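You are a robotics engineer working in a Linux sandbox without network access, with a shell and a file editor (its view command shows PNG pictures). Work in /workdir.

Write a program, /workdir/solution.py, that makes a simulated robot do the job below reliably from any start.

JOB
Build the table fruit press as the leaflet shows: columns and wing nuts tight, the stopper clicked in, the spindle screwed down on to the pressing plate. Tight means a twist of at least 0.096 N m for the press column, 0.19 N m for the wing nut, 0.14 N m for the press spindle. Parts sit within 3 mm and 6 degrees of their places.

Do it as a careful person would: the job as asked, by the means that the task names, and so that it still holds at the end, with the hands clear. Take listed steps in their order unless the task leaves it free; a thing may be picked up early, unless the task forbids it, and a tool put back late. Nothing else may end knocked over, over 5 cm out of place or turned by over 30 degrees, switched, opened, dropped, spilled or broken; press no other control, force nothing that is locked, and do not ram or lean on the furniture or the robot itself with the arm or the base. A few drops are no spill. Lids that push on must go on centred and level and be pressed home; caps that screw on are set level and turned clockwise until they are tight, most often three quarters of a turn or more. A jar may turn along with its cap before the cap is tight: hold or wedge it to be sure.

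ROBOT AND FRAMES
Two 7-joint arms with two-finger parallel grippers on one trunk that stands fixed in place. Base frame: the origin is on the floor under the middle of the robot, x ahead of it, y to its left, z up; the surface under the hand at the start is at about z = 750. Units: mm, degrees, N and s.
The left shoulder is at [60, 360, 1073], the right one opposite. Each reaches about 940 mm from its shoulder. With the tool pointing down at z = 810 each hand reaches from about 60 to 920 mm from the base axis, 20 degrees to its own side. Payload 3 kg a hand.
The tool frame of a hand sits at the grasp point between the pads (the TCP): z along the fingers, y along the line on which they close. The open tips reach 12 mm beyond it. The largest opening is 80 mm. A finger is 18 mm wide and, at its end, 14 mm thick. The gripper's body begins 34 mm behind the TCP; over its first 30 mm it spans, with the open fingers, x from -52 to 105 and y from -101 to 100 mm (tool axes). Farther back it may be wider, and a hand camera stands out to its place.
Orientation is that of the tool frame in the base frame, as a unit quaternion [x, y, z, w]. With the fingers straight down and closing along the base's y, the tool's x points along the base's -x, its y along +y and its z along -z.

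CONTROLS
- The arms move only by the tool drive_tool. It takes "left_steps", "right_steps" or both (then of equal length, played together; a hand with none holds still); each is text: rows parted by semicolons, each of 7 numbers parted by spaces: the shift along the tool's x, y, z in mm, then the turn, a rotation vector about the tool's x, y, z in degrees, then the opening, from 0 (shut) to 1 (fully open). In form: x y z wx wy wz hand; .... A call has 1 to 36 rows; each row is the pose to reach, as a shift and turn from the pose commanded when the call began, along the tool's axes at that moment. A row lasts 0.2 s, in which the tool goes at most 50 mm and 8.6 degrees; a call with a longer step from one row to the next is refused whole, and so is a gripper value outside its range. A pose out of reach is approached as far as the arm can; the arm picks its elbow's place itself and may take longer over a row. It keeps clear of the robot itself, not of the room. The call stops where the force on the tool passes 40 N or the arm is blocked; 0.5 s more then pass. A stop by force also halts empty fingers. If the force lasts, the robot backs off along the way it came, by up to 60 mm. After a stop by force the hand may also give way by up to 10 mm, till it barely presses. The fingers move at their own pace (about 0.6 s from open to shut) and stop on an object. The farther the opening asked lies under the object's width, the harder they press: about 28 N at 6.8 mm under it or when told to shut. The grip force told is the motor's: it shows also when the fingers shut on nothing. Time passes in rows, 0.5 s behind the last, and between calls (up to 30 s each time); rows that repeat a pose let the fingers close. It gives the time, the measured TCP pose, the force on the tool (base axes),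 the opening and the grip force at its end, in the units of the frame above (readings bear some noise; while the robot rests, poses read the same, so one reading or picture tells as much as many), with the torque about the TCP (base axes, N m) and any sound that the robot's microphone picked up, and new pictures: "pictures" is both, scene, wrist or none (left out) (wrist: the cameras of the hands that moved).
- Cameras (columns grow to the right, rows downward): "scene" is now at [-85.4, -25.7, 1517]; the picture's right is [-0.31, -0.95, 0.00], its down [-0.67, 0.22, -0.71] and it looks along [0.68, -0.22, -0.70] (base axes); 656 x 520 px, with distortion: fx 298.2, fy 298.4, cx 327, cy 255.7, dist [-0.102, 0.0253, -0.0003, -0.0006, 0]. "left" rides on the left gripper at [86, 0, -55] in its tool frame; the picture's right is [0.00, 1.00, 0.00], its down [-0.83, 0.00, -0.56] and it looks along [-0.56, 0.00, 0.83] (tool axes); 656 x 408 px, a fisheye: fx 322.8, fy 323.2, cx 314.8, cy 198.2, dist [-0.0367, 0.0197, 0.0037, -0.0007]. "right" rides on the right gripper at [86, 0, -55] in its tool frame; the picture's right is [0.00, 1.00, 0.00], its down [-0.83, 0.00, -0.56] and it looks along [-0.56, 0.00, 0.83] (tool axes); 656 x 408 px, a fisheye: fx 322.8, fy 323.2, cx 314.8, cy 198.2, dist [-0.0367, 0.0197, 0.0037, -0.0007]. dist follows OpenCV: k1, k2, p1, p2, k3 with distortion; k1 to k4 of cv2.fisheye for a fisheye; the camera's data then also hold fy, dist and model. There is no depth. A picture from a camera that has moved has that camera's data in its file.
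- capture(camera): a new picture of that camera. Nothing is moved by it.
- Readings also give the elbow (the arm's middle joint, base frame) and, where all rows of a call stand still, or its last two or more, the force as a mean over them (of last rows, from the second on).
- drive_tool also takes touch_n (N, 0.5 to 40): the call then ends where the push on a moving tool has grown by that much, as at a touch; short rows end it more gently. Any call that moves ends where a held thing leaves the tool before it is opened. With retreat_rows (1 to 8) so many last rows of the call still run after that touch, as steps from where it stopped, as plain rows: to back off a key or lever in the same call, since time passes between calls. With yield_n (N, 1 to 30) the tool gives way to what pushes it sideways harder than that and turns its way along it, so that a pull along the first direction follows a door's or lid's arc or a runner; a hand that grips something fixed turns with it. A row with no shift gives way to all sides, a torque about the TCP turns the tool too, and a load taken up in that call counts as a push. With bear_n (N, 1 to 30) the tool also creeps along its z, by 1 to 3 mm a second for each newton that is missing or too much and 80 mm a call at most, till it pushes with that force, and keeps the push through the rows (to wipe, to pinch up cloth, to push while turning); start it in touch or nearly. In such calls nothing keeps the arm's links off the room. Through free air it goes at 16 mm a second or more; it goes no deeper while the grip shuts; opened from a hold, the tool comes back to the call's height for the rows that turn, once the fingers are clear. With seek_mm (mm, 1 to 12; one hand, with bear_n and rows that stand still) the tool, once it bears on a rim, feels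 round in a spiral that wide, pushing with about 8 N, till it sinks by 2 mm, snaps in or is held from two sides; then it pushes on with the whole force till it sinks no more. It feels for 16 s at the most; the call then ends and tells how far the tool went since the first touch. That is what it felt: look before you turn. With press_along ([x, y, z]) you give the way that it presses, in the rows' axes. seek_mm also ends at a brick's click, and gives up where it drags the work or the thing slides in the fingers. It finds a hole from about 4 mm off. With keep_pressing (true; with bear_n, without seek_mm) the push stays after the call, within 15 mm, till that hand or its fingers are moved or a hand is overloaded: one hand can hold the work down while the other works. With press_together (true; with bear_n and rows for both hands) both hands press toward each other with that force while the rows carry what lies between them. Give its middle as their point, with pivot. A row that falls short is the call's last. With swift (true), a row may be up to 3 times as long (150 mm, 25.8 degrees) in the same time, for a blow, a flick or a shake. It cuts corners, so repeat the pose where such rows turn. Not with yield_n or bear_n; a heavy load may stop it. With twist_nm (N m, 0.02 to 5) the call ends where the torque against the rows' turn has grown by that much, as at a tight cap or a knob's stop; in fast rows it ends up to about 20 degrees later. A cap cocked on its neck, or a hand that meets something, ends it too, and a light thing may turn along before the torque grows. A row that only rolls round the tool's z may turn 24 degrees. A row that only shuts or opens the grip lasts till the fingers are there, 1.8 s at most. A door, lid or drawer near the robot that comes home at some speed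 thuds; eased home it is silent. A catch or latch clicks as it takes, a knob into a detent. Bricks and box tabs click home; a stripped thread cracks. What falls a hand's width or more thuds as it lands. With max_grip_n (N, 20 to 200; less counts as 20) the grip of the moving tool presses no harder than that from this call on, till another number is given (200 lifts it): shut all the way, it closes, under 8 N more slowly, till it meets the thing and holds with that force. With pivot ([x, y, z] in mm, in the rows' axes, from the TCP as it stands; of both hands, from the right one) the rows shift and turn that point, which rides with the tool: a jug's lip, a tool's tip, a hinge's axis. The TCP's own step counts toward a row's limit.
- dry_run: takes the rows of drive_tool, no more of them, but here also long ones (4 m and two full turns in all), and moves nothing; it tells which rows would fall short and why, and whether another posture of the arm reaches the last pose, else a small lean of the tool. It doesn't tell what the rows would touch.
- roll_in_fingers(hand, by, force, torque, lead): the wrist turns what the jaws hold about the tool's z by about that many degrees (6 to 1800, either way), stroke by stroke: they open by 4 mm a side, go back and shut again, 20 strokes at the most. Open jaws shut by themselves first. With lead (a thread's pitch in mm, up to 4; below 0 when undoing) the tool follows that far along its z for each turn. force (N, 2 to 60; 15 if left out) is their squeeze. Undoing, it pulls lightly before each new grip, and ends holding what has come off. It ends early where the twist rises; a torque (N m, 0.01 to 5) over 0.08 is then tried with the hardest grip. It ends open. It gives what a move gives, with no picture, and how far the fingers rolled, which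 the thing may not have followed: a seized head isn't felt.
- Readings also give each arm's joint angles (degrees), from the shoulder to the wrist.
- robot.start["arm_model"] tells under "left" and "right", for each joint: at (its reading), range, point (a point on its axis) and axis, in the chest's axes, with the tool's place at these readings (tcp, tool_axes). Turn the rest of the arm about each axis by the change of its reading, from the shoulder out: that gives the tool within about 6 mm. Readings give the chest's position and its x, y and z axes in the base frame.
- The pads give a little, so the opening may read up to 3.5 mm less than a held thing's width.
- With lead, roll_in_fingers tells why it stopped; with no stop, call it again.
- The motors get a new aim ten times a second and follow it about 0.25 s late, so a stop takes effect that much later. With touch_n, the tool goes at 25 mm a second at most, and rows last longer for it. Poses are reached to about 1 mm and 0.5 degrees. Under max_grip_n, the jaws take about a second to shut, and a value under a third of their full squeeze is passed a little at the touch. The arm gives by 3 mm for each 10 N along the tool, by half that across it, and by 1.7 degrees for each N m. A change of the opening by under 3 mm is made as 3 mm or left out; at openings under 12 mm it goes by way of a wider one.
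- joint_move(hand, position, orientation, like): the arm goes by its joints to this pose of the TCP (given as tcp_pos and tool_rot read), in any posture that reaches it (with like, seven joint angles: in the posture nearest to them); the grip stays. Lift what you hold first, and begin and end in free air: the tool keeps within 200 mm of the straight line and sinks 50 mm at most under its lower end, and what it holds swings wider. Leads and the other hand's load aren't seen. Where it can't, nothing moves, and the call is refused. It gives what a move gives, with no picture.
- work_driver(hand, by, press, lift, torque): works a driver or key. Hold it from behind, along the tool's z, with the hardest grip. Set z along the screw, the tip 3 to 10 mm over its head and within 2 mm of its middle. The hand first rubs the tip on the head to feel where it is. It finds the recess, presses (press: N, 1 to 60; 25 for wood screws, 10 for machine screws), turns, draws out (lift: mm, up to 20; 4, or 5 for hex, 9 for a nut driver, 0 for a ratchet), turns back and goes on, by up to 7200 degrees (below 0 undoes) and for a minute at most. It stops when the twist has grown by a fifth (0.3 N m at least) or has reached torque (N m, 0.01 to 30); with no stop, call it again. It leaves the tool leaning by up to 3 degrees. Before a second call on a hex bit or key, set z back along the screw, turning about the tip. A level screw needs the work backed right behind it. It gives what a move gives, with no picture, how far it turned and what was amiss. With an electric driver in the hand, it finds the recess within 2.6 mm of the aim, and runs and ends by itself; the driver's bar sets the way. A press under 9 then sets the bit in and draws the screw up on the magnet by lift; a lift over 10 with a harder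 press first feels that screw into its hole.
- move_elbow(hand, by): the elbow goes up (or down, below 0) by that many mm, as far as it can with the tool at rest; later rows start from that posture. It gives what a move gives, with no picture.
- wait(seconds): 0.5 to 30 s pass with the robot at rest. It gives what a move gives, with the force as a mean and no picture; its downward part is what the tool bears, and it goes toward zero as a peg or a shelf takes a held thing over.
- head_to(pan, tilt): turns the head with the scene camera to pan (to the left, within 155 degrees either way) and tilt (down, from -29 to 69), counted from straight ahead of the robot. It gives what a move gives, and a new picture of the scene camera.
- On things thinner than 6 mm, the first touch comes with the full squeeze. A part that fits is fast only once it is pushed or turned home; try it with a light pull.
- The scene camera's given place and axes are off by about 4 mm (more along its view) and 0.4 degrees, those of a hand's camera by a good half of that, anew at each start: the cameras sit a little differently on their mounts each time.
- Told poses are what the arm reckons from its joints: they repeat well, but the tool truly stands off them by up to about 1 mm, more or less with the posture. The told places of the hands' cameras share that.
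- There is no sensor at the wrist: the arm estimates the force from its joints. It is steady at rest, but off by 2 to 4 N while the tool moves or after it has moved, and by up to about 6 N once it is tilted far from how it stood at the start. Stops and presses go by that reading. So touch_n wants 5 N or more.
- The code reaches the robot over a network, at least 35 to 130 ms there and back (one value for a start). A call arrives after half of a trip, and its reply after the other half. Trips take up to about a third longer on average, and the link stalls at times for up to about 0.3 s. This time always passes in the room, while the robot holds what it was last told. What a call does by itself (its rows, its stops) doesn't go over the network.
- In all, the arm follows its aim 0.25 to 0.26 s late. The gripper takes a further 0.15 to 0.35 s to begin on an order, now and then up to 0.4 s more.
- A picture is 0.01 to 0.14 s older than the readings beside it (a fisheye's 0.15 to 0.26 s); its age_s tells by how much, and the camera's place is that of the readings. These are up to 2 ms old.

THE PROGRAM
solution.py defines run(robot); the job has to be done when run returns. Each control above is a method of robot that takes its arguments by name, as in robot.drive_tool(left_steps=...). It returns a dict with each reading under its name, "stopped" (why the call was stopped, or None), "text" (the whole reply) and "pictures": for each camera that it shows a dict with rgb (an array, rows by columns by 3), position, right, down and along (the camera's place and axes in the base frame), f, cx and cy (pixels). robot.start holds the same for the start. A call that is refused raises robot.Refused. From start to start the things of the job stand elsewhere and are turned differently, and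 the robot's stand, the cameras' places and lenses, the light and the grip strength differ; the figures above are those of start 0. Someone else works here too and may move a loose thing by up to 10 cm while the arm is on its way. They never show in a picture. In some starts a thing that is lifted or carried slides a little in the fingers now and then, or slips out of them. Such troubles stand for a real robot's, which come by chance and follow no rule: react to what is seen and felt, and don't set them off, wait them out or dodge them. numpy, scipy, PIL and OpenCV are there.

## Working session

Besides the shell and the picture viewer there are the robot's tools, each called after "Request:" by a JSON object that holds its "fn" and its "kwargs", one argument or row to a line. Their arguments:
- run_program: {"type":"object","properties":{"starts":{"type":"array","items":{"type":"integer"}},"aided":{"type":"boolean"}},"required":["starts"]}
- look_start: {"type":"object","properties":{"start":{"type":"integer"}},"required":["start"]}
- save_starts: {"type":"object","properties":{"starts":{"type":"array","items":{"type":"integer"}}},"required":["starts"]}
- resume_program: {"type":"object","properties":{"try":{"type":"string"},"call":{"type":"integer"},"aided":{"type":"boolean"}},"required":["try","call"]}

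Start 0 reads:
time: 0.0
left_tcp_pos: [579.3, 162.6, 1099.9]
left_tool_rot: [0.0, 1.0, 0.0, 0.0]
left_ft_force: [0.0, 0.0, 0.0]
left_ft_torque: [0.0, 0.0, 0.0]
left_finger_gap: 79.9
left_gripper_force: 0.1
left_joint angles: [15.2, 0.2, 5.6, 113.9, 0.0, 65.9, 20.8]
left_elbow: [138.1, 330.0, 1389.0]
right_tcp_pos: [537.2, -344.1, 1044.3]
right_tool_rot: [-0.001, 1.0, 0.0, 0.001]
right_ft_force: [0.0, 0.0, 0.0]
right_ft_torque: [0.0, 0.0, 0.0]
right_finger_gap: 79.9
right_gripper_force: 0.1
right_joint angles: [1.8, -10.2, 0.1, 134.4, 0.0, 55.7, 1.8]
right_elbow: [85.0, -358.8, 1398.9]
chest position: [0.0, 0.1, 1073.0]
chest axes: [[1.0, 0.0004, 0.0], [-0.0004, 1.0, 0.0], [0.0, 0.0, 1.0]]
head pan, tilt: [-18.1, 44.4]
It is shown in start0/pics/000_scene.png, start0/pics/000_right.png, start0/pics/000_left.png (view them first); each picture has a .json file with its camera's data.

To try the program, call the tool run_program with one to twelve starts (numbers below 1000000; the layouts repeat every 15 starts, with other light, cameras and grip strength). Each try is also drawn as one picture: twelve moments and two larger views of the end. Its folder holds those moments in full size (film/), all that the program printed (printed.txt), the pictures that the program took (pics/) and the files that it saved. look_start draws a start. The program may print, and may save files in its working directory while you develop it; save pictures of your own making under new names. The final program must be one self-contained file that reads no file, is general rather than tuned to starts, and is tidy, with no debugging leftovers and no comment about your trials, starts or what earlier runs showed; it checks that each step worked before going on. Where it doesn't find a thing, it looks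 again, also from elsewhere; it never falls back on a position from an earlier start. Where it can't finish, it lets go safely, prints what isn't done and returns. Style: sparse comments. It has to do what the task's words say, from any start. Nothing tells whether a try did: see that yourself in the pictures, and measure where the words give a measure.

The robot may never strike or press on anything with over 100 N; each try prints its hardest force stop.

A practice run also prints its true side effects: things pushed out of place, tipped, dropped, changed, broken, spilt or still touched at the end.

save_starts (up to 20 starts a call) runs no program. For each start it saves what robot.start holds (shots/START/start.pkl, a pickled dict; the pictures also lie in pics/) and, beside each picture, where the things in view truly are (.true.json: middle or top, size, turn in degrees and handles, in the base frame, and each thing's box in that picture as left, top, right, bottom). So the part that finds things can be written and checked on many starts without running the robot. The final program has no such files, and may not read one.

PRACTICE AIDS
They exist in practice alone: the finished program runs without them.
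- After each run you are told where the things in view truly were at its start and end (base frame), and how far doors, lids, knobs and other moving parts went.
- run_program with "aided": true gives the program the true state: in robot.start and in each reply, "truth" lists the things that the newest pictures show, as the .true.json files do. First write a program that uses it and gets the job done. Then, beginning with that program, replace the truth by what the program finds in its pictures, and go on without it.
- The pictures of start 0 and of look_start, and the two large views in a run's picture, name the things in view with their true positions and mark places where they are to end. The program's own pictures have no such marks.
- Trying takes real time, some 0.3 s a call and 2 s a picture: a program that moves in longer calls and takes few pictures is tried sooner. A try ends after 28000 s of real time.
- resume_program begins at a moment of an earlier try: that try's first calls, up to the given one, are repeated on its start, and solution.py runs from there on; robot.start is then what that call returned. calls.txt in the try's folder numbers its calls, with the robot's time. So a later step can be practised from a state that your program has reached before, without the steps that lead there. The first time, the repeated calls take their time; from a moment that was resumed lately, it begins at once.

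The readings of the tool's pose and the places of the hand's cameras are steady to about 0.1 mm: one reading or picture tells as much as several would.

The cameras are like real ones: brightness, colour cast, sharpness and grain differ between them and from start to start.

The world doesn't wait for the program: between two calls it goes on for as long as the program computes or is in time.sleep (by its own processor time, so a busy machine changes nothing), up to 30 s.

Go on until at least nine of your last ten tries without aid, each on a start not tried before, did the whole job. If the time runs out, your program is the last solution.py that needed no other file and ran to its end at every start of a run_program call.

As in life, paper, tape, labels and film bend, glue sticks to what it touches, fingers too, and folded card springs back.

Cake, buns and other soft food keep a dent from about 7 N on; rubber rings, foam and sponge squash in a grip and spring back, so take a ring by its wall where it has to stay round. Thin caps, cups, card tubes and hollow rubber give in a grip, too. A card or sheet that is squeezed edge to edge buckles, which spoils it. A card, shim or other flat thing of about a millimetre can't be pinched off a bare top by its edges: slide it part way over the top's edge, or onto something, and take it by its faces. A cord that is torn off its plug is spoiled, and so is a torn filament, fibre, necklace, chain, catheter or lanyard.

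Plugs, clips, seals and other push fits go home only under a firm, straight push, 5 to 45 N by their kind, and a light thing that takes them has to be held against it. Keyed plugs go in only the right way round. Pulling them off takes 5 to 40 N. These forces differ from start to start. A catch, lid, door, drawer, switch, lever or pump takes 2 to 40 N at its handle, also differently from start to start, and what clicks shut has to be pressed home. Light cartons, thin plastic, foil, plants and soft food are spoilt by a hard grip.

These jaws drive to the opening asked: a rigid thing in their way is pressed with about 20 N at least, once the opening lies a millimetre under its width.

```bash
cd /workdir; ls -laR . | head -50; cat start0/pics/*.json; nproc; python3 -c "import cv2, scipy, numpy; print(cv2.__version__, scipy.__version__, numpy.__version__)"
```

```text
.:
total 16
drwxr-xr-x  4 agent agent 4096 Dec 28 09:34 .
drwxr-xr-x 22 root  root  4096 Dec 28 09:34 ..
drwxr-xr-x  2 agent agent 4096 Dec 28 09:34 pics
drwxr-xr-x  3 agent agent 4096 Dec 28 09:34 start0

./pics:
total 8
drwxr-xr-x 2 agent agent 4096 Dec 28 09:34 .
drwxr-xr-x 4 agent agent 4096 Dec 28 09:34 ..

./start0:
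total 12
drwxr-xr-x 3 agent agent 4096 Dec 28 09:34 .
drwxr-xr-x 4 agent agent 4096 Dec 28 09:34 ..
drwxr-xr-x 2 agent agent 4096 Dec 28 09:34 pics

./start0/pics:
total 1308
drwxr-xr-x 2 agent agent   4096 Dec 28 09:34 .
drwxr-xr-x 3 agent agent   4096 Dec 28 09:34 ..
-rw-r--r-- 1 agent agent    271 Jan  1  1970 000_left.json
-rw-r--r-- 1 agent agent 427784 Jan  1  1970 000_left.png
-rw-r--r-- 1 agent agent    270 Jan  1  1970 000_right.json
-rw-r--r-- 1 agent agent 388614 Jan  1  1970 000_right.png
-rw-r--r-- 1 agent agent    276 Jan  1  1970 000_scene.json
-rw-r--r-- 1 agent agent 499588 Jan  1  1970 000_scene.png
{"position": [493.8, 162.3, 1154.4], "right": [-0.0007, 1.0, -0.0007], "down": [0.8265, 0.001, 0.5629], "along": [0.5629, -0.0001, -0.8265], "f": 322.8, "cx": 314.8, "cy": 198.2, "fy": 323.2, "dist": [-0.0367, 0.0197, 0.0037, -0.0007], "model": "fisheye", "age_s": 0.242}{"position": [450.8, -344.6, 1098.8], "right": [-0.0019, 1.0, -0.0009], "down": [0.826, 0.0021, 0.5636], "along": [0.5636, 0.0004, -0.826], "f": 322.8, "cx": 314.8, "cy": 198.2, "fy": 323.2, "dist": [-0.0367, 0.0197, 0.0037, -0.0007], "model": "fisheye", "age_s": 0.243}{"position": [-85.4, -25.7, 1517.0], "right": [-0.3099, -0.9508, 0.0], "down": [-0.6652, 0.2168, -0.7145], "along": [0.6793, -0.2214, -0.6996], "f": 298.2, "cx": 327.0, "cy": 255.7, "fy": 298.4, "dist": [-0.102, 0.0253, -0.0003, -0.0006, 0], "model": "radial", "age_s": 0.038}2
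4.12.0 1.16.1 2.3.5
```

View /workdir/start0/pics/000_scene.png

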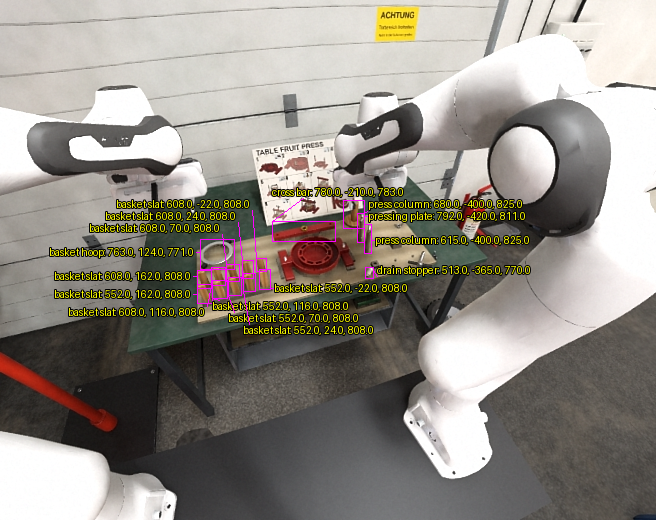

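View /workdir/start0/pics/000_right.png

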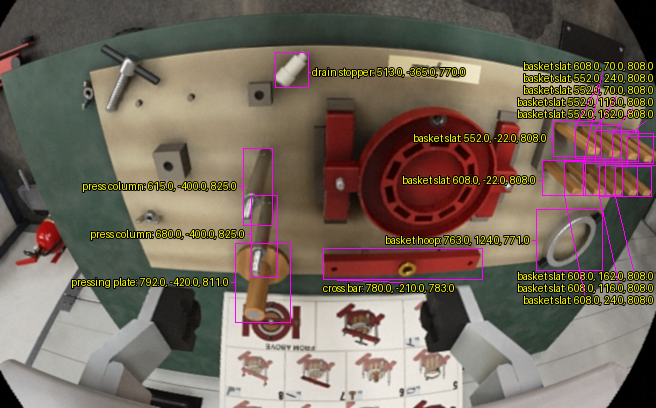

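View /workdir/start0/pics/000_left.png

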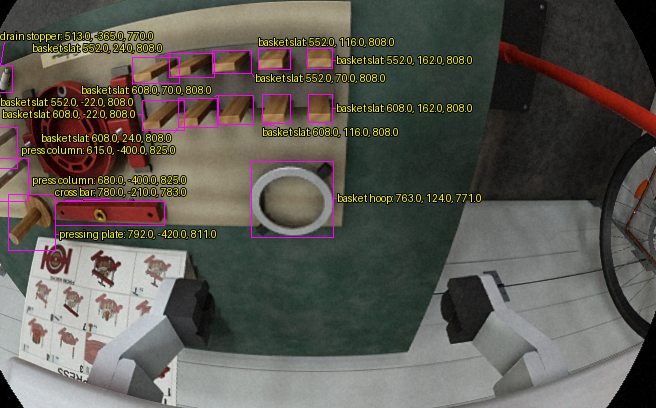

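Request:
{"fn": "save_starts", "kwargs": {
  "starts": [0,1,2,3,4,5,6,7,8,9,10,11,12,13,14]
}}

```text
shots/0: start.pkl, pics/000_scene.true.json, pics/000_right.true.json, pics/000_left.true.json
shots/1: start.pkl, pics/000_scene.true.json, pics/000_right.true.json, pics/000_left.true.json
shots/2: start.pkl, pics/000_scene.true.json, pics/000_right.true.json, pics/000_left.true.json
shots/3: start.pkl, pics/000_scene.true.json, pics/000_right.true.json, pics/000_left.true.json
shots/4: start.pkl, pics/000_scene.true.json, pics/000_right.true.json, pics/000_left.true.json
shots/5: start.pkl, pics/000_scene.true.json, pics/000_right.true.json, pics/000_left.true.json
shots/6: start.pkl, pics/000_scene.true.json, pics/000_right.true.json, pics/000_left.true.json
shots/7: start.pkl, pics/000_scene.true.json, pics/000_right.true.json, pics/000_left.true.json
shots/8: start.pkl, pics/000_scene.true.json, pics/000_right.true.json, pics/000_left.true.json
shots/9: start.pkl, pics/000_scene.true.json, pics/000_right.true.json, pics/000_left.true.json
shots/10: start.pkl, pics/000_scene.true.json, pics/000_right.true.json, pics/000_left.true.json
shots/11: start.pkl, pics/000_scene.true.json, pics/000_right.true.json, pics/000_left.true.json
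shots/12: start.pkl, pics/000_scene.true.json, pics/000_right.true.json, pics/000_left.true.json
shots/13: start.pkl, pics/000_scene.true.json, pics/000_right.true.json, pics/000_left.true.json
shots/14: start.pkl, pics/000_scene.true.json, pics/000_right.true.json, pics/000_left.true.json
```

```bash
cd /workdir; ls shots/0 shots/0/pics; cat shots/0/pics/000_scene.true.json; echo; cat shots/0/pics/000_right.true.json; python3 -c "
import pickle
d=pickle.load(open('shots/0/start.pkl','rb'))
for k,v in d.items():
    if k=='pictures':
        for c,p in v.items(): print(c,{a:(b if a!='rgb' else b.shape) for a,b in p.items()})
    else: print(k,repr(v))
"
```

```text
shots/0:
pics
start.pkl

shots/0/pics:
000_left.json
000_left.png
000_left.true.json
000_right.json
000_right.png
000_right.true.json
000_scene.json
000_scene.png
000_scene.true.json
{"time_s": 0.0, "things": [{"name": "basket slat", "centre": [552.0, 162.0, 808.0], "size": [9.0, 23.0, 85.0], "yaw": 0.0, "tilt": 0, "foot_top_z": [766.0, 851.0], "box": [197, 284, 212, 303]}, {"name": "basket slat", "centre": [552.0, 116.0, 808.0], "size": [9.0, 23.0, 85.0], "yaw": 0.0, "tilt": 0, "foot_top_z": [766.0, 851.0], "box": [212, 280, 227, 298]}, {"name": "basket slat", "centre": [552.0, 70.0, 808.0], "size": [9.0, 23.0, 85.0], "yaw": 0.0, "tilt": 0, "foot_top_z": [766.0, 851.0], "box": [228, 277, 241, 295]}, {"name": "basket slat", "centre": [552.0, 24.0, 808.0], "size": [9.0, 23.0, 85.0], "yaw": 0.0, "tilt": 0, "foot_top_z": [766.0, 851.0], "box": [243, 273, 255, 291]}, {"name": "basket slat", "centre": [552.0, -22.0, 808.0], "size": [9.0, 23.0, 85.0], "yaw": 0.0, "tilt": 0, "foot_top_z": [766.0, 851.0], "box": [259, 269, 270, 289]}, {"name": "basket slat", "centre": [608.0, 162.0, 808.0], "size": [9.0, 23.0, 85.0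], "yaw": 0.0, "tilt": 0, "foot_top_z": [766.0, 851.0], "box": [197, 270, 211, 288]}, {"name": "basket slat", "centre": [608.0, 116.0, 808.0], "size": [9.0, 23.0, 85.0], "yaw": 0.0, "tilt": 0, "foot_top_z": [766.0, 851.0], "box": [211, 267, 225, 285]}, {"name": "basket slat", "centre": [608.0, 70.0, 808.0], "size": [9.0, 23.0, 85.0], "yaw": 0.0, "tilt": 0, "foot_top_z": [766.0, 851.0], "box": [226, 264, 239, 281]}, {"name": "basket slat", "centre": [608.0, 24.0, 808.0], "size": [9.0, 23.0, 85.0], "yaw": 0.0, "tilt": 0, "foot_top_z": [766.0, 851.0], "box": [242, 260, 253, 278]}, {"name": "basket slat", "centre": [608.0, -22.0, 808.0], "size": [9.0, 23.0, 85.0], "yaw": 0.0, "tilt": 0, "foot_top_z": [766.0, 851.0], "box": [256, 258, 266, 271]}, {"name": "basket hoop", "centre": [763.0, 124.0, 771.0], "size": [121.0, 156.0, 19.0], "yaw": -133.0, "tilt": 0, "foot_top_z": [762.0, 781.0], "box": [200, 239, 234, 269]}, {"name": "pressing plate", "centre": [792.0, -420.0, 811.0], "size": [81.0, 81.0, 99.0], "yaw": -8.0, "tilt": 0, "foot_top_z": [762.0, 861.0], "box": [343, 200, 364, 228]}, {"name": "cross bar", "centre": [780.0, -210.0, 783.0], "size": [240.0, 30.0, 22.0], "yaw": -90.0, "tilt": 0, "foot_top_z": [772.0, 794.0], "box": [272, 221, 335, 241]}, {"name": "drain stopper", "centre": [513.0, -365.0, 770.0], "size": [18.0, 18.0, 39.0], "yaw": -148.0, "tilt": 85, "foot_top_z": [758.0, 783.0], "box": [365, 267, 373, 278]}, {"name": "press column", "centre": [615.0, -400.0, 825.0], "size": [16.0, 16.0, 127.0], "yaw": -90.0, "tilt": 0, "foot_top_z": [762.0, 889.0], "box": [364, 224, 371, 253]}, {"name": "press column", "centre": [680.0, -400.0, 825.0], "size": [16.0, 16.0, 127.0], "yaw": -90.0, "tilt": 0, "foot_top_z": [762.0, 889.0], "box": [357, 213, 364, 242]}]}
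{"time_s": 0.0, "things": [{"name": "basket slat", "centre": [552.0, 162.0, 808.0], "size": [9.0, 23.0, 85.0], "yaw": 0.0, "tilt": 0, "foot_top_z": [766.0, 851.0], "box": [627, 136, 666, 165]}, {"name": "basket slat", "centre": [552.0, 116.0, 808.0], "size": [9.0, 23.0, 85.0], "yaw": 0.0, "tilt": 0, "foot_top_z": [766.0, 851.0], "box": [612, 133, 653, 163]}, {"name": "basket slat", "centre": [552.0, 70.0, 808.0], "size": [9.0, 23.0, 85.0], "yaw": 0.0, "tilt": 0, "foot_top_z": [766.0, 851.0], "box": [595, 130, 638, 161]}, {"name": "basket slat", "centre": [552.0, 24.0, 808.0], "size": [9.0, 23.0, 85.0], "yaw": 0.0, "tilt": 0, "foot_top_z": [766.0, 851.0], "box": [575, 125, 621, 158]}, {"name": "basket slat", "centre": [552.0, -22.0, 808.0], "size": [9.0, 23.0, 85.0], "yaw": 0.0, "tilt": 0, "foot_top_z": [766.0, 851.0], "box": [553, 121, 601, 156]}, {"name": "basket slat", "centre": [608.0, 162.0, 808.0], "size": [9.0, 23.0, 85.0], "yaw": 0.0, "tilt": 0, "foot_top_z": [766.0, 851.0], "box": [615, 166, 651, 196]}, {"name": "basket slat", "centre": [608.0, 116.0, 808.0], "size": [9.0, 23.0, 85.0], "yaw": 0.0, "tilt": 0, "foot_top_z": [766.0, 851.0], "box": [599, 165, 637, 196]}, {"name": "basket slat", "centre": [608.0, 70.0, 808.0], "size": [9.0, 23.0, 85.0], "yaw": 0.0, "tilt": 0, "foot_top_z": [766.0, 851.0], "box": [583, 163, 622, 195]}, {"name": "basket slat", "centre": [608.0, 24.0, 808.0], "size": [9.0, 23.0, 85.0], "yaw": 0.0, "tilt": 0, "foot_top_z": [766.0, 851.0], "box": [564, 161, 605, 195]}, {"name": "basket slat", "centre": [608.0, -22.0, 808.0], "size": [9.0, 23.0, 85.0], "yaw": 0.0, "tilt": 0, "foot_top_z": [766.0, 851.0], "box": [542, 160, 585, 195]}, {"name": "basket hoop", "centre": [763.0, 124.0, 771.0], "size": [121.0, 156.0, 19.0], "yaw": -133.0, "tilt":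 0, "foot_top_z": [762.0, 781.0], "box": [536, 209, 602, 270]}, {"name": "pressing plate", "centre": [792.0, -420.0, 811.0], "size": [81.0, 81.0, 99.0], "yaw": -8.0, "tilt": 0, "foot_top_z": [762.0, 861.0], "box": [235, 243, 290, 322]}, {"name": "cross bar", "centre": [780.0, -210.0, 783.0], "size": [240.0, 30.0, 22.0], "yaw": -90.0, "tilt": 0, "foot_top_z": [772.0, 794.0], "box": [323, 248, 482, 279]}, {"name": "drain stopper", "centre": [513.0, -365.0, 770.0], "size": [18.0, 18.0, 39.0], "yaw": -148.0, "tilt": 85, "foot_top_z": [758.0, 783.0], "box": [275, 52, 308, 87]}, {"name": "press column", "centre": [615.0, -400.0, 825.0], "size": [16.0, 16.0, 127.0], "yaw": -90.0, "tilt": 0, "foot_top_z": [762.0, 889.0], "box": [243, 148, 272, 225]}, {"name": "press column", "centre": [680.0, -400.0, 825.0], "size": [16.0, 16.0, 127.0], "yaw": -90.0, "tilt": 0, "foot_top_z": [762.0, 889.0], "box": [251, 195, 277, 277]}]}stopped None
text 'time: 0.0\nleft_tcp_pos: [579.3, 162.6, 1099.9]\nleft_tool_rot: [0.0, 1.0, 0.0, 0.0]\nleft_ft_force: [0.0, 0.0, 0.0]\nleft_ft_torque: [0.0, 0.0, 0.0]\nleft_finger_gap: 79.9\nleft_gripper_force: 0.1\nleft_joint angles: [15.2, 0.2, 5.6, 113.9, 0.0, 65.9, 20.8]\nleft_elbow: [138.1, 330.0, 1389.0]\nright_tcp_pos: [537.2, -344.1, 1044.3]\nright_tool_rot: [-0.001, 1.0, 0.0, 0.001]\nright_ft_force: [0.0, 0.0, 0.0]\nright_ft_torque: [0.0, 0.0, 0.0]\nright_finger_gap: 79.9\nright_gripper_force: 0.1\nright_joint angles: [1.8, -10.2, 0.1, 134.4, 0.0, 55.7, 1.8]\nright_elbow: [85.0, -358.8, 1398.9]\nchest position: [0.0, 0.1, 1073.0]\nchest axes: [[1.0, 0.0004, 0.0], [-0.0004, 1.0, 0.0], [0.0, 0.0, 1.0]]\nhead pan, tilt: [-18.1, 44.4]'
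time 0.0
left_tcp_pos [579.3, 162.6, 1099.9]
left_tool_rot [0.0, 1.0, 0.0, 0.0]
left_ft_force [0.0, 0.0, 0.0]
left_ft_torque [0.0, 0.0, 0.0]
left_finger_gap 79.9
left_gripper_force 0.1
left_joint angles [15.2, 0.2, 5.6, 113.9, 0.0, 65.9, 20.8]
left_elbow [138.1, 330.0, 1389.0]
right_tcp_pos [537.2, -344.1, 1044.3]
right_tool_rot [-0.001, 1.0, 0.0, 0.001]
right_ft_force [0.0, 0.0, 0.0]
right_ft_torque [0.0, 0.0, 0.0]
right_finger_gap 79.9
right_gripper_force 0.1
right_joint angles [1.8, -10.2, 0.1, 134.4, 0.0, 55.7, 1.8]
right_elbow [85.0, -358.8, 1398.9]
chest position [0.0, 0.1, 1073.0]
chest axes [[1.0, 0.0004, 0.0], [-0.0004, 1.0, 0.0], [0.0, 0.0, 1.0]]
head pan, tilt [-18.1, 44.4]
scene {'position': array([ -85.4,  -25.7, 1517. ]), 'right': array([-0.3099, -0.9508,  0.    ]), 'down': array([-0.6652,  0.2168, -0.7145]), 'along': array([ 0.6793, -0.2214, -0.6996]), 'f': 298.2, 'cx': 327.0, 'cy': 255.7, 'fy': 298.4, 'dist': array([-0.102 ,  0.0253, -0.0003, -0.0006,  0.    ]), 'model': 'radial', 'age_s': 0.038, 'rgb': (520, 656, 3)}
right {'position': array([ 450.8, -344.6, 1098.8]), 'right': array([-1.9e-03,  1.0e+00, -9.0e-04]), 'down': array([0.826 , 0.0021, 0.5636]), 'along': array([ 5.636e-01,  4.000e-04, -8.260e-01]), 'f': 322.8, 'cx': 314.8, 'cy': 198.2, 'fy': 323.2, 'dist': array([-0.0367,  0.0197,  0.0037, -0.0007]), 'model': 'fisheye', 'age_s': 0.243, 'rgb': (408, 656, 3)}
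left {'position': array([ 493.8,  162.3, 1154.4]), 'right': array([-7.e-04,  1.e+00, -7.e-04]), 'down': array([0.8265, 0.001 , 0.5629]), 'along': array([ 5.629e-01, -1.000e-04, -8.265e-01]), 'f': 322.8, 'cx': 314.8, 'cy': 198.2, 'fy': 323.2, 'dist': array([-0.0367,  0.0197,  0.0037, -0.0007]), 'model': 'fisheye', 'age_s': 0.242, 'rgb': (408, 656, 3)}
arm_model {'left': {'at': [15.2, 0.19, 5.64, 113.93, -0.02, 65.87, 20.85], 'range': [[-164.0, 164.0], [-99.0, 99.0], [-164.0, 164.0], [6.0, 174.0], [-164.0, 164.0], [-33.0, 179.0], [-209.0, 119.0]], 'point': [[60.0, 360.0, 0.0], [60.0, 360.0, 0.0], [61.0, 359.7, 316.0], [138.1, 330.4, 315.7], [497.2, 193.6, 234.1], [497.2, 193.6, 234.1], [579.4, 162.3, 127.1]], 'axis': [[0.0, 0.0, -1.0], [0.2622, 0.965, 0.0], [-0.0033, 0.0009, -1.0], [0.3559, 0.9345, -0.0003], [-0.8529, 0.3249, 0.4086], [0.356, 0.9345, -0.0001], [-0.0001, 0.0001, 1.0]], 'slides': [False, False, False, False, False, False, False], 'tcp': [579.4, 162.2, 27.1], 'tool_axes': [[-1.0, 0.0001, -0.0001], [0.0001, 1.0, -0.0001], [0.0001, -0.0001, -1.0]]}, 'right': {'at': [1.76, -10.25, 0.13, 134.43, 0.01, 55.73, 1.81], 'range': [[-164.0, 164.0], [-99.0, 99.0], [-164.0, 164.0], [6.0, 174.0], [-164.0, 164.0], [-33.0, 179.0], [-209.0, 119.0]], 'point': [[60.0, -360.0, 0.0], [60.0, -360.0, 0.0], [3.8, -361.7, 311.0], [84.9, -359.1, 325.6], [448.8, -347.2, 178.1], [448.8, -347.2, 178.1], [536.9, -344.3, 71.3]], 'axis': [[0.0, 0.0, 1.0], [-0.0306, 0.9995, 0.0], [-0.1778, -0.0055, 0.984], [-0.0328, 0.9995, -0.0004], [0.8268, 0.0269, -0.5618], [-0.0327, 0.9995, -0.0002], [0.0015, -0.0002, -1.0]], 'slides': [False, False, False, False, False, False, False], 'tcp': [537.0, -344.3, -28.7], 'tool_axes': [[-1.0, -0.0012, -0.0015], [-0.0012, 1.0, -0.0002], [0.0015, -0.0002, -1.0]]}}
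```

```bash
cd /workdir; python3 -c "
from PIL import Image
import json
for cam in ['scene','right','left']:
    ims=[Image.open(f'shots/{i}/pics/000_{cam}.png') for i in range(15)]
    w,h=ims[0].size
    M=Image.new('RGB',(w*3,h*5))
    for i,im in enumerate(ims): M.paste(im,((i%3)*w,(i//3)*h))
    M.save(f'm_{cam}.png')
for i in range(15):
    print('---',i)
    seen={}
    for cam in ['scene','right','left']:
        for t in json.load(open(f'shots/{i}/pics/000_{cam}.true.json'))['things']:
            seen[(t['name'],tuple(t['centre']))]=t
    n=0
    for k,t in seen.items():
        if t['name']=='basket slat':
            n+=1
            if n not in (1,5,6,10): continue
        print(t['name'],t['centre'],t['size'],t['yaw'],t['tilt'],t['foot_top_z'], {a:b for a,b in t.items() if a not in ('name','centre','size','yaw','tilt','foot_top_z','box')})
"
```

```text
--- 0
basket slat [552.0, 162.0, 808.0] [9.0, 23.0, 85.0] 0.0 0 [766.0, 851.0] {}
basket slat [552.0, -22.0, 808.0] [9.0, 23.0, 85.0] 0.0 0 [766.0, 851.0] {}
basket slat [608.0, 162.0, 808.0] [9.0, 23.0, 85.0] 0.0 0 [766.0, 851.0] {}
basket slat [608.0, -22.0, 808.0] [9.0, 23.0, 85.0] 0.0 0 [766.0, 851.0] {}
basket hoop [763.0, 124.0, 771.0] [121.0, 156.0, 19.0] -133.0 0 [762.0, 781.0] {}
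pressing plate [792.0, -420.0, 811.0] [81.0, 81.0, 99.0] -8.0 0 [762.0, 861.0] {}
cross bar [780.0, -210.0, 783.0] [240.0, 30.0, 22.0] -90.0 0 [772.0, 794.0] {}
drain stopper [513.0, -365.0, 770.0] [18.0, 18.0, 39.0] -148.0 85 [758.0, 783.0] {}
press column [615.0, -400.0, 825.0] [16.0, 16.0, 127.0] -90.0 0 [762.0, 889.0] {}
press column [680.0, -400.0, 825.0] [16.0, 16.0, 127.0] -90.0 0 [762.0, 889.0] {}
--- 1
basket slat [552.0, 312.0, 808.0] [9.0, 23.0, 85.0] 0.0 0 [766.0, 851.0] {}
basket slat [552.0, 128.0, 808.0] [9.0, 23.0, 85.0] 0.0 0 [766.0, 851.0] {}
basket slat [608.0, 312.0, 808.0] [9.0, 23.0, 85.0] 0.0 0 [766.0, 851.0] {}
basket slat [608.0, 128.0, 808.0] [9.0, 23.0, 85.0] 0.0 0 [766.0, 851.0] {}
basket hoop [816.0, 263.0, 771.0] [121.0, 156.0, 19.0] -120.0 0 [762.0, 781.0] {}
pressing plate [699.0, -492.0, 807.0] [81.0, 81.0, 99.0] 157.0 15 [746.0, 868.0] {}
cross bar [780.0, -60.0, 783.0] [240.0, 30.0, 22.0] -90.0 0 [772.0, 794.0] {}
drain stopper [802.0, -231.0, 770.0] [18.0, 18.0, 39.0] -19.0 85 [758.0, 783.0] {}
press column [615.0, -250.0, 825.0] [16.0, 16.0, 127.0] -90.0 0 [762.0, 889.0] {}
press column [680.0, -250.0, 825.0] [16.0, 16.0, 127.0] -90.0 0 [762.0, 889.0] {}
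--- 2
basket slat [552.0, 262.0, 808.0] [9.0, 23.0, 85.0] 0.0 0 [766.0, 851.0] {}
basket slat [552.0, 78.0, 808.0] [9.0, 23.0, 85.0] 0.0 0 [766.0, 851.0] {}
basket slat [608.0, 262.0, 808.0] [9.0, 23.0, 85.0] 0.0 0 [766.0, 851.0] {}
basket slat [608.0, 78.0, 808.0] [9.0, 23.0, 85.0] 0.0 0 [766.0, 851.0] {}
basket hoop [790.0, 272.0, 769.0] [121.0, 156.0, 19.0] -134.0 9 [750.0, 788.0] {}
pressing plate [643.0, -485.0, 811.0] [81.0, 81.0, 99.0] -165.0 0 [762.0, 861.0] {}
cross bar [780.0, -110.0, 783.0] [240.0, 30.0, 22.0] -90.0 0 [772.0, 794.0] {}
drain stopper [725.0, -318.0, 770.0] [18.0, 18.0, 39.0] 26.0 85 [758.0, 783.0] {}
press column [615.0, -300.0, 825.0] [16.0, 16.0, 127.0] -90.0 0 [762.0, 889.0] {}
press column [680.0, -300.0, 825.0] [16.0, 16.0, 127.0] -90.0 0 [762.0, 889.0] {}
--- 3
basket slat [552.0, 212.0, 808.0] [9.0, 23.0, 85.0] 0.0 0 [766.0, 851.0] {}
basket slat [552.0, 28.0, 808.0] [9.0, 23.0, 85.0] 0.0 0 [766.0, 851.0] {}
basket slat [608.0, 212.0, 808.0] [9.0, 23.0, 85.0] 0.0 0 [766.0, 851.0] {}
basket slat [608.0, 28.0, 808.0] [9.0, 23.0, 85.0] 0.0 0 [766.0, 851.0] {}
basket hoop [792.0, 123.0, 771.0] [121.0, 156.0, 19.0] 2.0 0 [762.0, 781.0] {}
pressing plate [747.0, -505.0, 811.0] [81.0, 81.0, 99.0] -152.0 0 [762.0, 861.0] {}
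cross bar [780.0, -160.0, 783.0] [240.0, 30.0, 22.0] -90.0 0 [772.0, 794.0] {}
drain stopper [806.0, -318.0, 770.0] [18.0, 18.0, 39.0] 50.0 85 [758.0, 783.0] {}
press column [615.0, -350.0, 825.0] [16.0, 16.0, 127.0] -90.0 0 [762.0, 889.0] {}
press column [680.0, -350.0, 825.0] [16.0, 16.0, 127.0] -90.0 0 [762.0, 889.0] {}
--- 4
basket slat [552.0, 162.0, 808.0] [9.0, 23.0, 85.0] 0.0 0 [766.0, 851.0] {}
basket slat [552.0, -22.0, 808.0] [9.0, 23.0, 85.0] 0.0 0 [766.0, 851.0] {}
basket slat [608.0, 162.0, 808.0] [9.0, 23.0, 85.0] 0.0 0 [766.0, 851.0] {}
basket slat [608.0, -22.0, 808.0] [9.0, 23.0, 85.0] 0.0 0 [766.0, 851.0] {}
basket hoop [802.0, 166.0, 769.0] [121.0, 156.0, 19.0] -39.0 9 [745.0, 792.0] {}
pressing plate [720.0, -584.0, 811.0] [81.0, 81.0, 99.0] 60.0 0 [762.0, 861.0] {}
cross bar [780.0, -210.0, 783.0] [240.0, 30.0, 22.0] -90.0 0 [772.0, 794.0] {}
drain stopper [512.0, -139.0, 770.0] [18.0, 18.0, 39.0] -137.0 85 [758.0, 783.0] {}
press column [615.0, -400.0, 825.0] [16.0, 16.0, 127.0] -90.0 0 [762.0, 889.0] {}
press column [680.0, -400.0, 825.0] [16.0, 16.0, 127.0] -90.0 0 [762.0, 889.0] {}
--- 5
basket slat [652.0, 212.0, 808.0] [9.0, 23.0, 85.0] 0.0 0 [766.0, 851.0] {}
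basket slat [652.0, 28.0, 808.0] [9.0, 23.0, 85.0] 0.0 0 [766.0, 851.0] {}
basket slat [708.0, 212.0, 808.0] [9.0, 23.0, 85.0] 0.0 0 [766.0, 851.0] {}
basket slat [708.0, 28.0, 808.0] [9.0, 23.0, 85.0] 0.0 0 [766.0, 851.0] {}
basket hoop [827.0, 233.0, 771.0] [121.0, 156.0, 19.0] 142.0 0 [762.0, 781.0] {}
pressing plate [911.0, -512.0, 811.0] [81.0, 81.0, 99.0] -164.0 0 [762.0, 861.0] {}
cross bar [880.0, -160.0, 783.0] [240.0, 30.0, 22.0] -90.0 0 [772.0, 794.0] {}
drain stopper [751.0, -529.0, 770.0] [18.0, 18.0, 39.0] -110.0 85 [758.0, 783.0] {}
press column [715.0, -350.0, 825.0] [16.0, 16.0, 127.0] -90.0 0 [762.0, 889.0] {}
press column [780.0, -350.0, 825.0] [16.0, 16.0, 127.0] -90.0 0 [762.0, 889.0] {}
--- 6
basket slat [552.0, 262.0, 808.0] [9.0, 23.0, 85.0] 0.0 0 [766.0, 851.0] {}
basket slat [552.0, 78.0, 808.0] [9.0, 23.0, 85.0] 0.0 0 [766.0, 851.0] {}
basket slat [608.0, 262.0, 808.0] [9.0, 23.0, 85.0] 0.0 0 [766.0, 851.0] {}
basket slat [608.0, 78.0, 808.0] [9.0, 23.0, 85.0] 0.0 0 [766.0, 851.0] {}
basket hoop [782.0, 284.0, 769.0] [121.0, 156.0, 19.0] 29.0 9 [745.0, 793.0] {}
pressing plate [798.0, -396.0, 811.0] [81.0, 81.0, 99.0] 123.0 0 [762.0, 861.0] {}
cross bar [780.0, -110.0, 783.0] [240.0, 30.0, 22.0] -90.0 0 [772.0, 794.0] {}
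drain stopper [767.0, -589.0, 758.0] [18.0, 18.0, 39.0] 132.0 85 [744.0, 772.0] {}
press column [615.0, -300.0, 825.0] [16.0, 16.0, 127.0] -90.0 0 [762.0, 889.0] {}
press column [680.0, -300.0, 825.0] [16.0, 16.0, 127.0] -90.0 0 [762.0, 889.0] {}
--- 7
basket slat [552.0, 312.0, 808.0] [9.0, 23.0, 85.0] 0.0 0 [766.0, 851.0] {}
basket slat [552.0, 128.0, 808.0] [9.0, 23.0, 85.0] 0.0 0 [766.0, 851.0] {}
basket slat [608.0, 312.0, 808.0] [9.0, 23.0, 85.0] 0.0 0 [766.0, 851.0] {}
basket slat [608.0, 128.0, 808.0] [9.0, 23.0, 85.0] 0.0 0 [766.0, 851.0] {}
basket hoop [737.0, 219.0, 771.0] [121.0, 156.0, 19.0] -44.0 0 [762.0, 781.0] {}
pressing plate [723.0, -430.0, 811.0] [81.0, 81.0, 99.0] -177.0 0 [762.0, 861.0] {}
cross bar [780.0, -60.0, 783.0] [240.0, 30.0, 22.0] -90.0 0 [772.0, 794.0] {}
drain stopper [722.0, -283.0, 770.0] [18.0, 18.0, 39.0] -7.0 85 [758.0, 783.0] {}
press column [615.0, -250.0, 825.0] [16.0, 16.0, 127.0] -90.0 0 [762.0, 889.0] {}
press column [680.0, -250.0, 825.0] [16.0, 16.0, 127.0] -90.0 0 [762.0, 889.0] {}
--- 8
basket slat [552.0, 262.0, 808.0] [9.0, 23.0, 85.0] 0.0 0 [766.0, 851.0] {}
basket slat [552.0, 78.0, 808.0] [9.0, 23.0, 85.0] 0.0 0 [766.0, 851.0] {}
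basket slat [608.0, 262.0, 808.0] [9.0, 23.0, 85.0] 0.0 0 [766.0, 851.0] {}
basket slat [608.0, 78.0, 808.0] [9.0, 23.0, 85.0] 0.0 0 [766.0, 851.0] {}
basket hoop [727.0, 159.0, 771.0] [121.0, 156.0, 19.0] -173.0 0 [762.0, 781.0] {}
pressing plate [715.0, -435.0, 811.0] [81.0, 81.0, 99.0] -90.0 0 [762.0, 861.0] {}
cross bar [780.0, -110.0, 783.0] [240.0, 30.0, 22.0] -90.0 0 [772.0, 794.0] {}
drain stopper [722.0, -273.0, 770.0] [18.0, 18.0, 39.0] 26.0 85 [758.0, 783.0] {}
press column [615.0, -300.0, 825.0] [16.0, 16.0, 127.0] -90.0 0 [762.0, 889.0] {}
press column [680.0, -300.0, 825.0] [16.0, 16.0, 127.0] -90.0 0 [762.0, 889.0] {}
--- 9
basket slat [552.0, 212.0, 808.0] [9.0, 23.0, 85.0] 0.0 0 [766.0, 851.0] {}
basket slat [552.0, 28.0, 808.0] [9.0, 23.0, 85.0] 0.0 0 [766.0, 851.0] {}
basket slat [608.0, 212.0, 808.0] [9.0, 23.0, 85.0] 0.0 0 [766.0, 851.0] {}
basket slat [608.0, 28.0, 808.0] [9.0, 23.0, 85.0] 0.0 0 [766.0, 851.0] {}
basket hoop [690.0, 173.0, 771.0] [121.0, 156.0, 19.0] 0.0 0 [762.0, 781.0] {}
pressing plate [650.0, -592.0, 807.0] [81.0, 81.0, 99.0] 13.0 15 [747.0, 867.0] {}
cross bar [780.0, -160.0, 783.0] [240.0, 30.0, 22.0] -90.0 0 [772.0, 794.0] {}
drain stopper [510.0, -454.0, 770.0] [18.0, 18.0, 39.0] -146.0 85 [758.0, 783.0] {}
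press column [615.0, -350.0, 825.0] [16.0, 16.0, 127.0] -90.0 0 [762.0, 889.0] {}
press column [680.0, -350.0, 825.0] [16.0, 16.0, 127.0] -90.0 0 [762.0, 889.0] {}
--- 10
basket slat [552.0, 312.0, 808.0] [9.0, 23.0, 85.0] 0.0 0 [766.0, 851.0] {}
basket slat [552.0, 128.0, 808.0] [9.0, 23.0, 85.0] 0.0 0 [766.0, 851.0] {}
basket slat [608.0, 312.0, 808.0] [9.0, 23.0, 85.0] 0.0 0 [766.0, 851.0] {}
basket slat [608.0, 128.0, 808.0] [9.0, 23.0, 85.0] 0.0 0 [766.0, 851.0] {}
basket hoop [756.0, 310.0, 771.0] [121.0, 156.0, 19.0] 47.0 0 [762.0, 781.0] {}
pressing plate [777.0, -326.0, 811.0] [81.0, 81.0, 99.0] 8.0 0 [762.0, 861.0] {}
cross bar [780.0, -60.0, 783.0] [240.0, 30.0, 22.0] -90.0 0 [772.0, 794.0] {}
drain stopper [473.0, -429.0, 758.0] [18.0, 18.0, 39.0] -162.0 85 [744.0, 772.0] {}
press column [615.0, -250.0, 825.0] [16.0, 16.0, 127.0] -90.0 0 [762.0, 889.0] {}
press column [680.0, -250.0, 825.0] [16.0, 16.0, 127.0] -90.0 0 [762.0, 889.0] {}
--- 11
basket slat [552.0, 262.0, 808.0] [9.0, 23.0, 85.0] 0.0 0 [766.0, 851.0] {}
basket slat [552.0, 78.0, 808.0] [9.0, 23.0, 85.0] 0.0 0 [766.0, 851.0] {}
basket slat [608.0, 262.0, 808.0] [9.0, 23.0, 85.0] 0.0 0 [766.0, 851.0] {}
basket slat [608.0, 78.0, 808.0] [9.0, 23.0, 85.0] 0.0 0 [766.0, 851.0] {}
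basket hoop [825.0, 237.0, 771.0] [121.0, 156.0, 19.0] -124.0 11 [743.0, 799.0] {}
pressing plate [723.0, -419.0, 811.0] [81.0, 81.0, 99.0] -151.0 0 [762.0, 861.0] {}
cross bar [780.0, -110.0, 783.0] [240.0, 30.0, 22.0] -90.0 0 [772.0, 794.0] {}
drain stopper [587.0, -544.0, 758.0] [18.0, 18.0, 39.0] -58.0 85 [746.0, 771.0] {}
press column [615.0, -300.0, 825.0] [16.0, 16.0, 127.0] -90.0 0 [762.0, 889.0] {}
press column [680.0, -300.0, 825.0] [16.0, 16.0, 127.0] -90.0 0 [762.0, 889.0] {}
--- 12
basket slat [552.0, 312.0, 808.0] [9.0, 23.0, 85.0] 0.0 0 [766.0, 851.0] {}
basket slat [552.0, 128.0, 808.0] [9.0, 23.0, 85.0] 0.0 0 [766.0, 851.0] {}
basket slat [608.0, 312.0, 808.0] [9.0, 23.0, 85.0] 0.0 0 [766.0, 851.0] {}
basket slat [608.0, 128.0, 808.0] [9.0, 23.0, 85.0] 0.0 0 [766.0, 851.0] {}
basket hoop [752.0, 245.0, 771.0] [121.0, 156.0, 19.0] 78.0 0 [762.0, 781.0] {}
pressing plate [793.0, -280.0, 811.0] [81.0, 81.0, 99.0] -74.0 0 [762.0, 861.0] {}
cross bar [780.0, -60.0, 783.0] [240.0, 30.0, 22.0] -90.0 0 [772.0, 794.0] {}
drain stopper [825.0, -50.0, 767.0] [18.0, 18.0, 39.0] 14.0 125 [749.0, 786.0] {}
press column [615.0, -250.0, 825.0] [16.0, 16.0, 127.0] -90.0 0 [762.0, 889.0] {}
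press column [680.0, -250.0, 825.0] [16.0, 16.0, 127.0] -90.0 0 [762.0, 889.0] {}
--- 13
basket slat [602.0, 362.0, 808.0] [9.0, 23.0, 85.0] 0.0 0 [766.0, 851.0] {}
basket slat [602.0, 178.0, 808.0] [9.0, 23.0, 85.0] 0.0 0 [766.0, 851.0] {}
basket slat [658.0, 362.0, 808.0] [9.0, 23.0, 85.0] 0.0 0 [766.0, 851.0] {}
basket slat [658.0, 178.0, 808.0] [9.0, 23.0, 85.0] 0.0 0 [766.0, 851.0] {}
basket hoop [838.0, 385.0, 768.0] [121.0, 156.0, 19.0] -88.0 9 [745.0, 792.0] {}
pressing plate [658.0, -410.0, 811.0] [81.0, 81.0, 99.0] 10.0 0 [762.0, 861.0] {}
cross bar [830.0, -10.0, 783.0] [240.0, 30.0, 22.0] -90.0 0 [772.0, 794.0] {}
drain stopper [516.0, 66.0, 758.0] [18.0, 18.0, 39.0] 159.0 85 [744.0, 772.0] {}
press column [665.0, -200.0, 825.0] [16.0, 16.0, 127.0] -90.0 0 [762.0, 889.0] {}
press column [730.0, -200.0, 825.0] [16.0, 16.0, 127.0] -90.0 0 [762.0, 889.0] {}
--- 14
basket slat [602.0, 212.0, 808.0] [9.0, 23.0, 85.0] 0.0 0 [766.0, 851.0] {}
basket slat [602.0, 28.0, 808.0] [9.0, 23.0, 85.0] 0.0 0 [766.0, 851.0] {}
basket slat [658.0, 212.0, 808.0] [9.0, 23.0, 85.0] 0.0 0 [766.0, 851.0] {}
basket slat [658.0, 28.0, 808.0] [9.0, 23.0, 85.0] 0.0 0 [766.0, 851.0] {}
basket hoop [829.0, 198.0, 771.0] [121.0, 156.0, 19.0] 163.0 0 [762.0, 781.0] {}
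pressing plate [809.0, -532.0, 811.0] [81.0, 81.0, 99.0] 23.0 0 [762.0, 861.0] {}
cross bar [830.0, -160.0, 783.0] [240.0, 30.0, 22.0] -90.0 0 [772.0, 794.0] {}
drain stopper [731.0, -387.0, 770.0] [18.0, 18.0, 39.0] -3.0 85 [758.0, 783.0] {}
press column [665.0, -350.0, 825.0] [16.0, 16.0, 127.0] -90.0 0 [762.0, 889.0] {}
press column [730.0, -350.0, 825.0] [16.0, 16.0, 127.0] -90.0 0 [762.0, 889.0] {}
```

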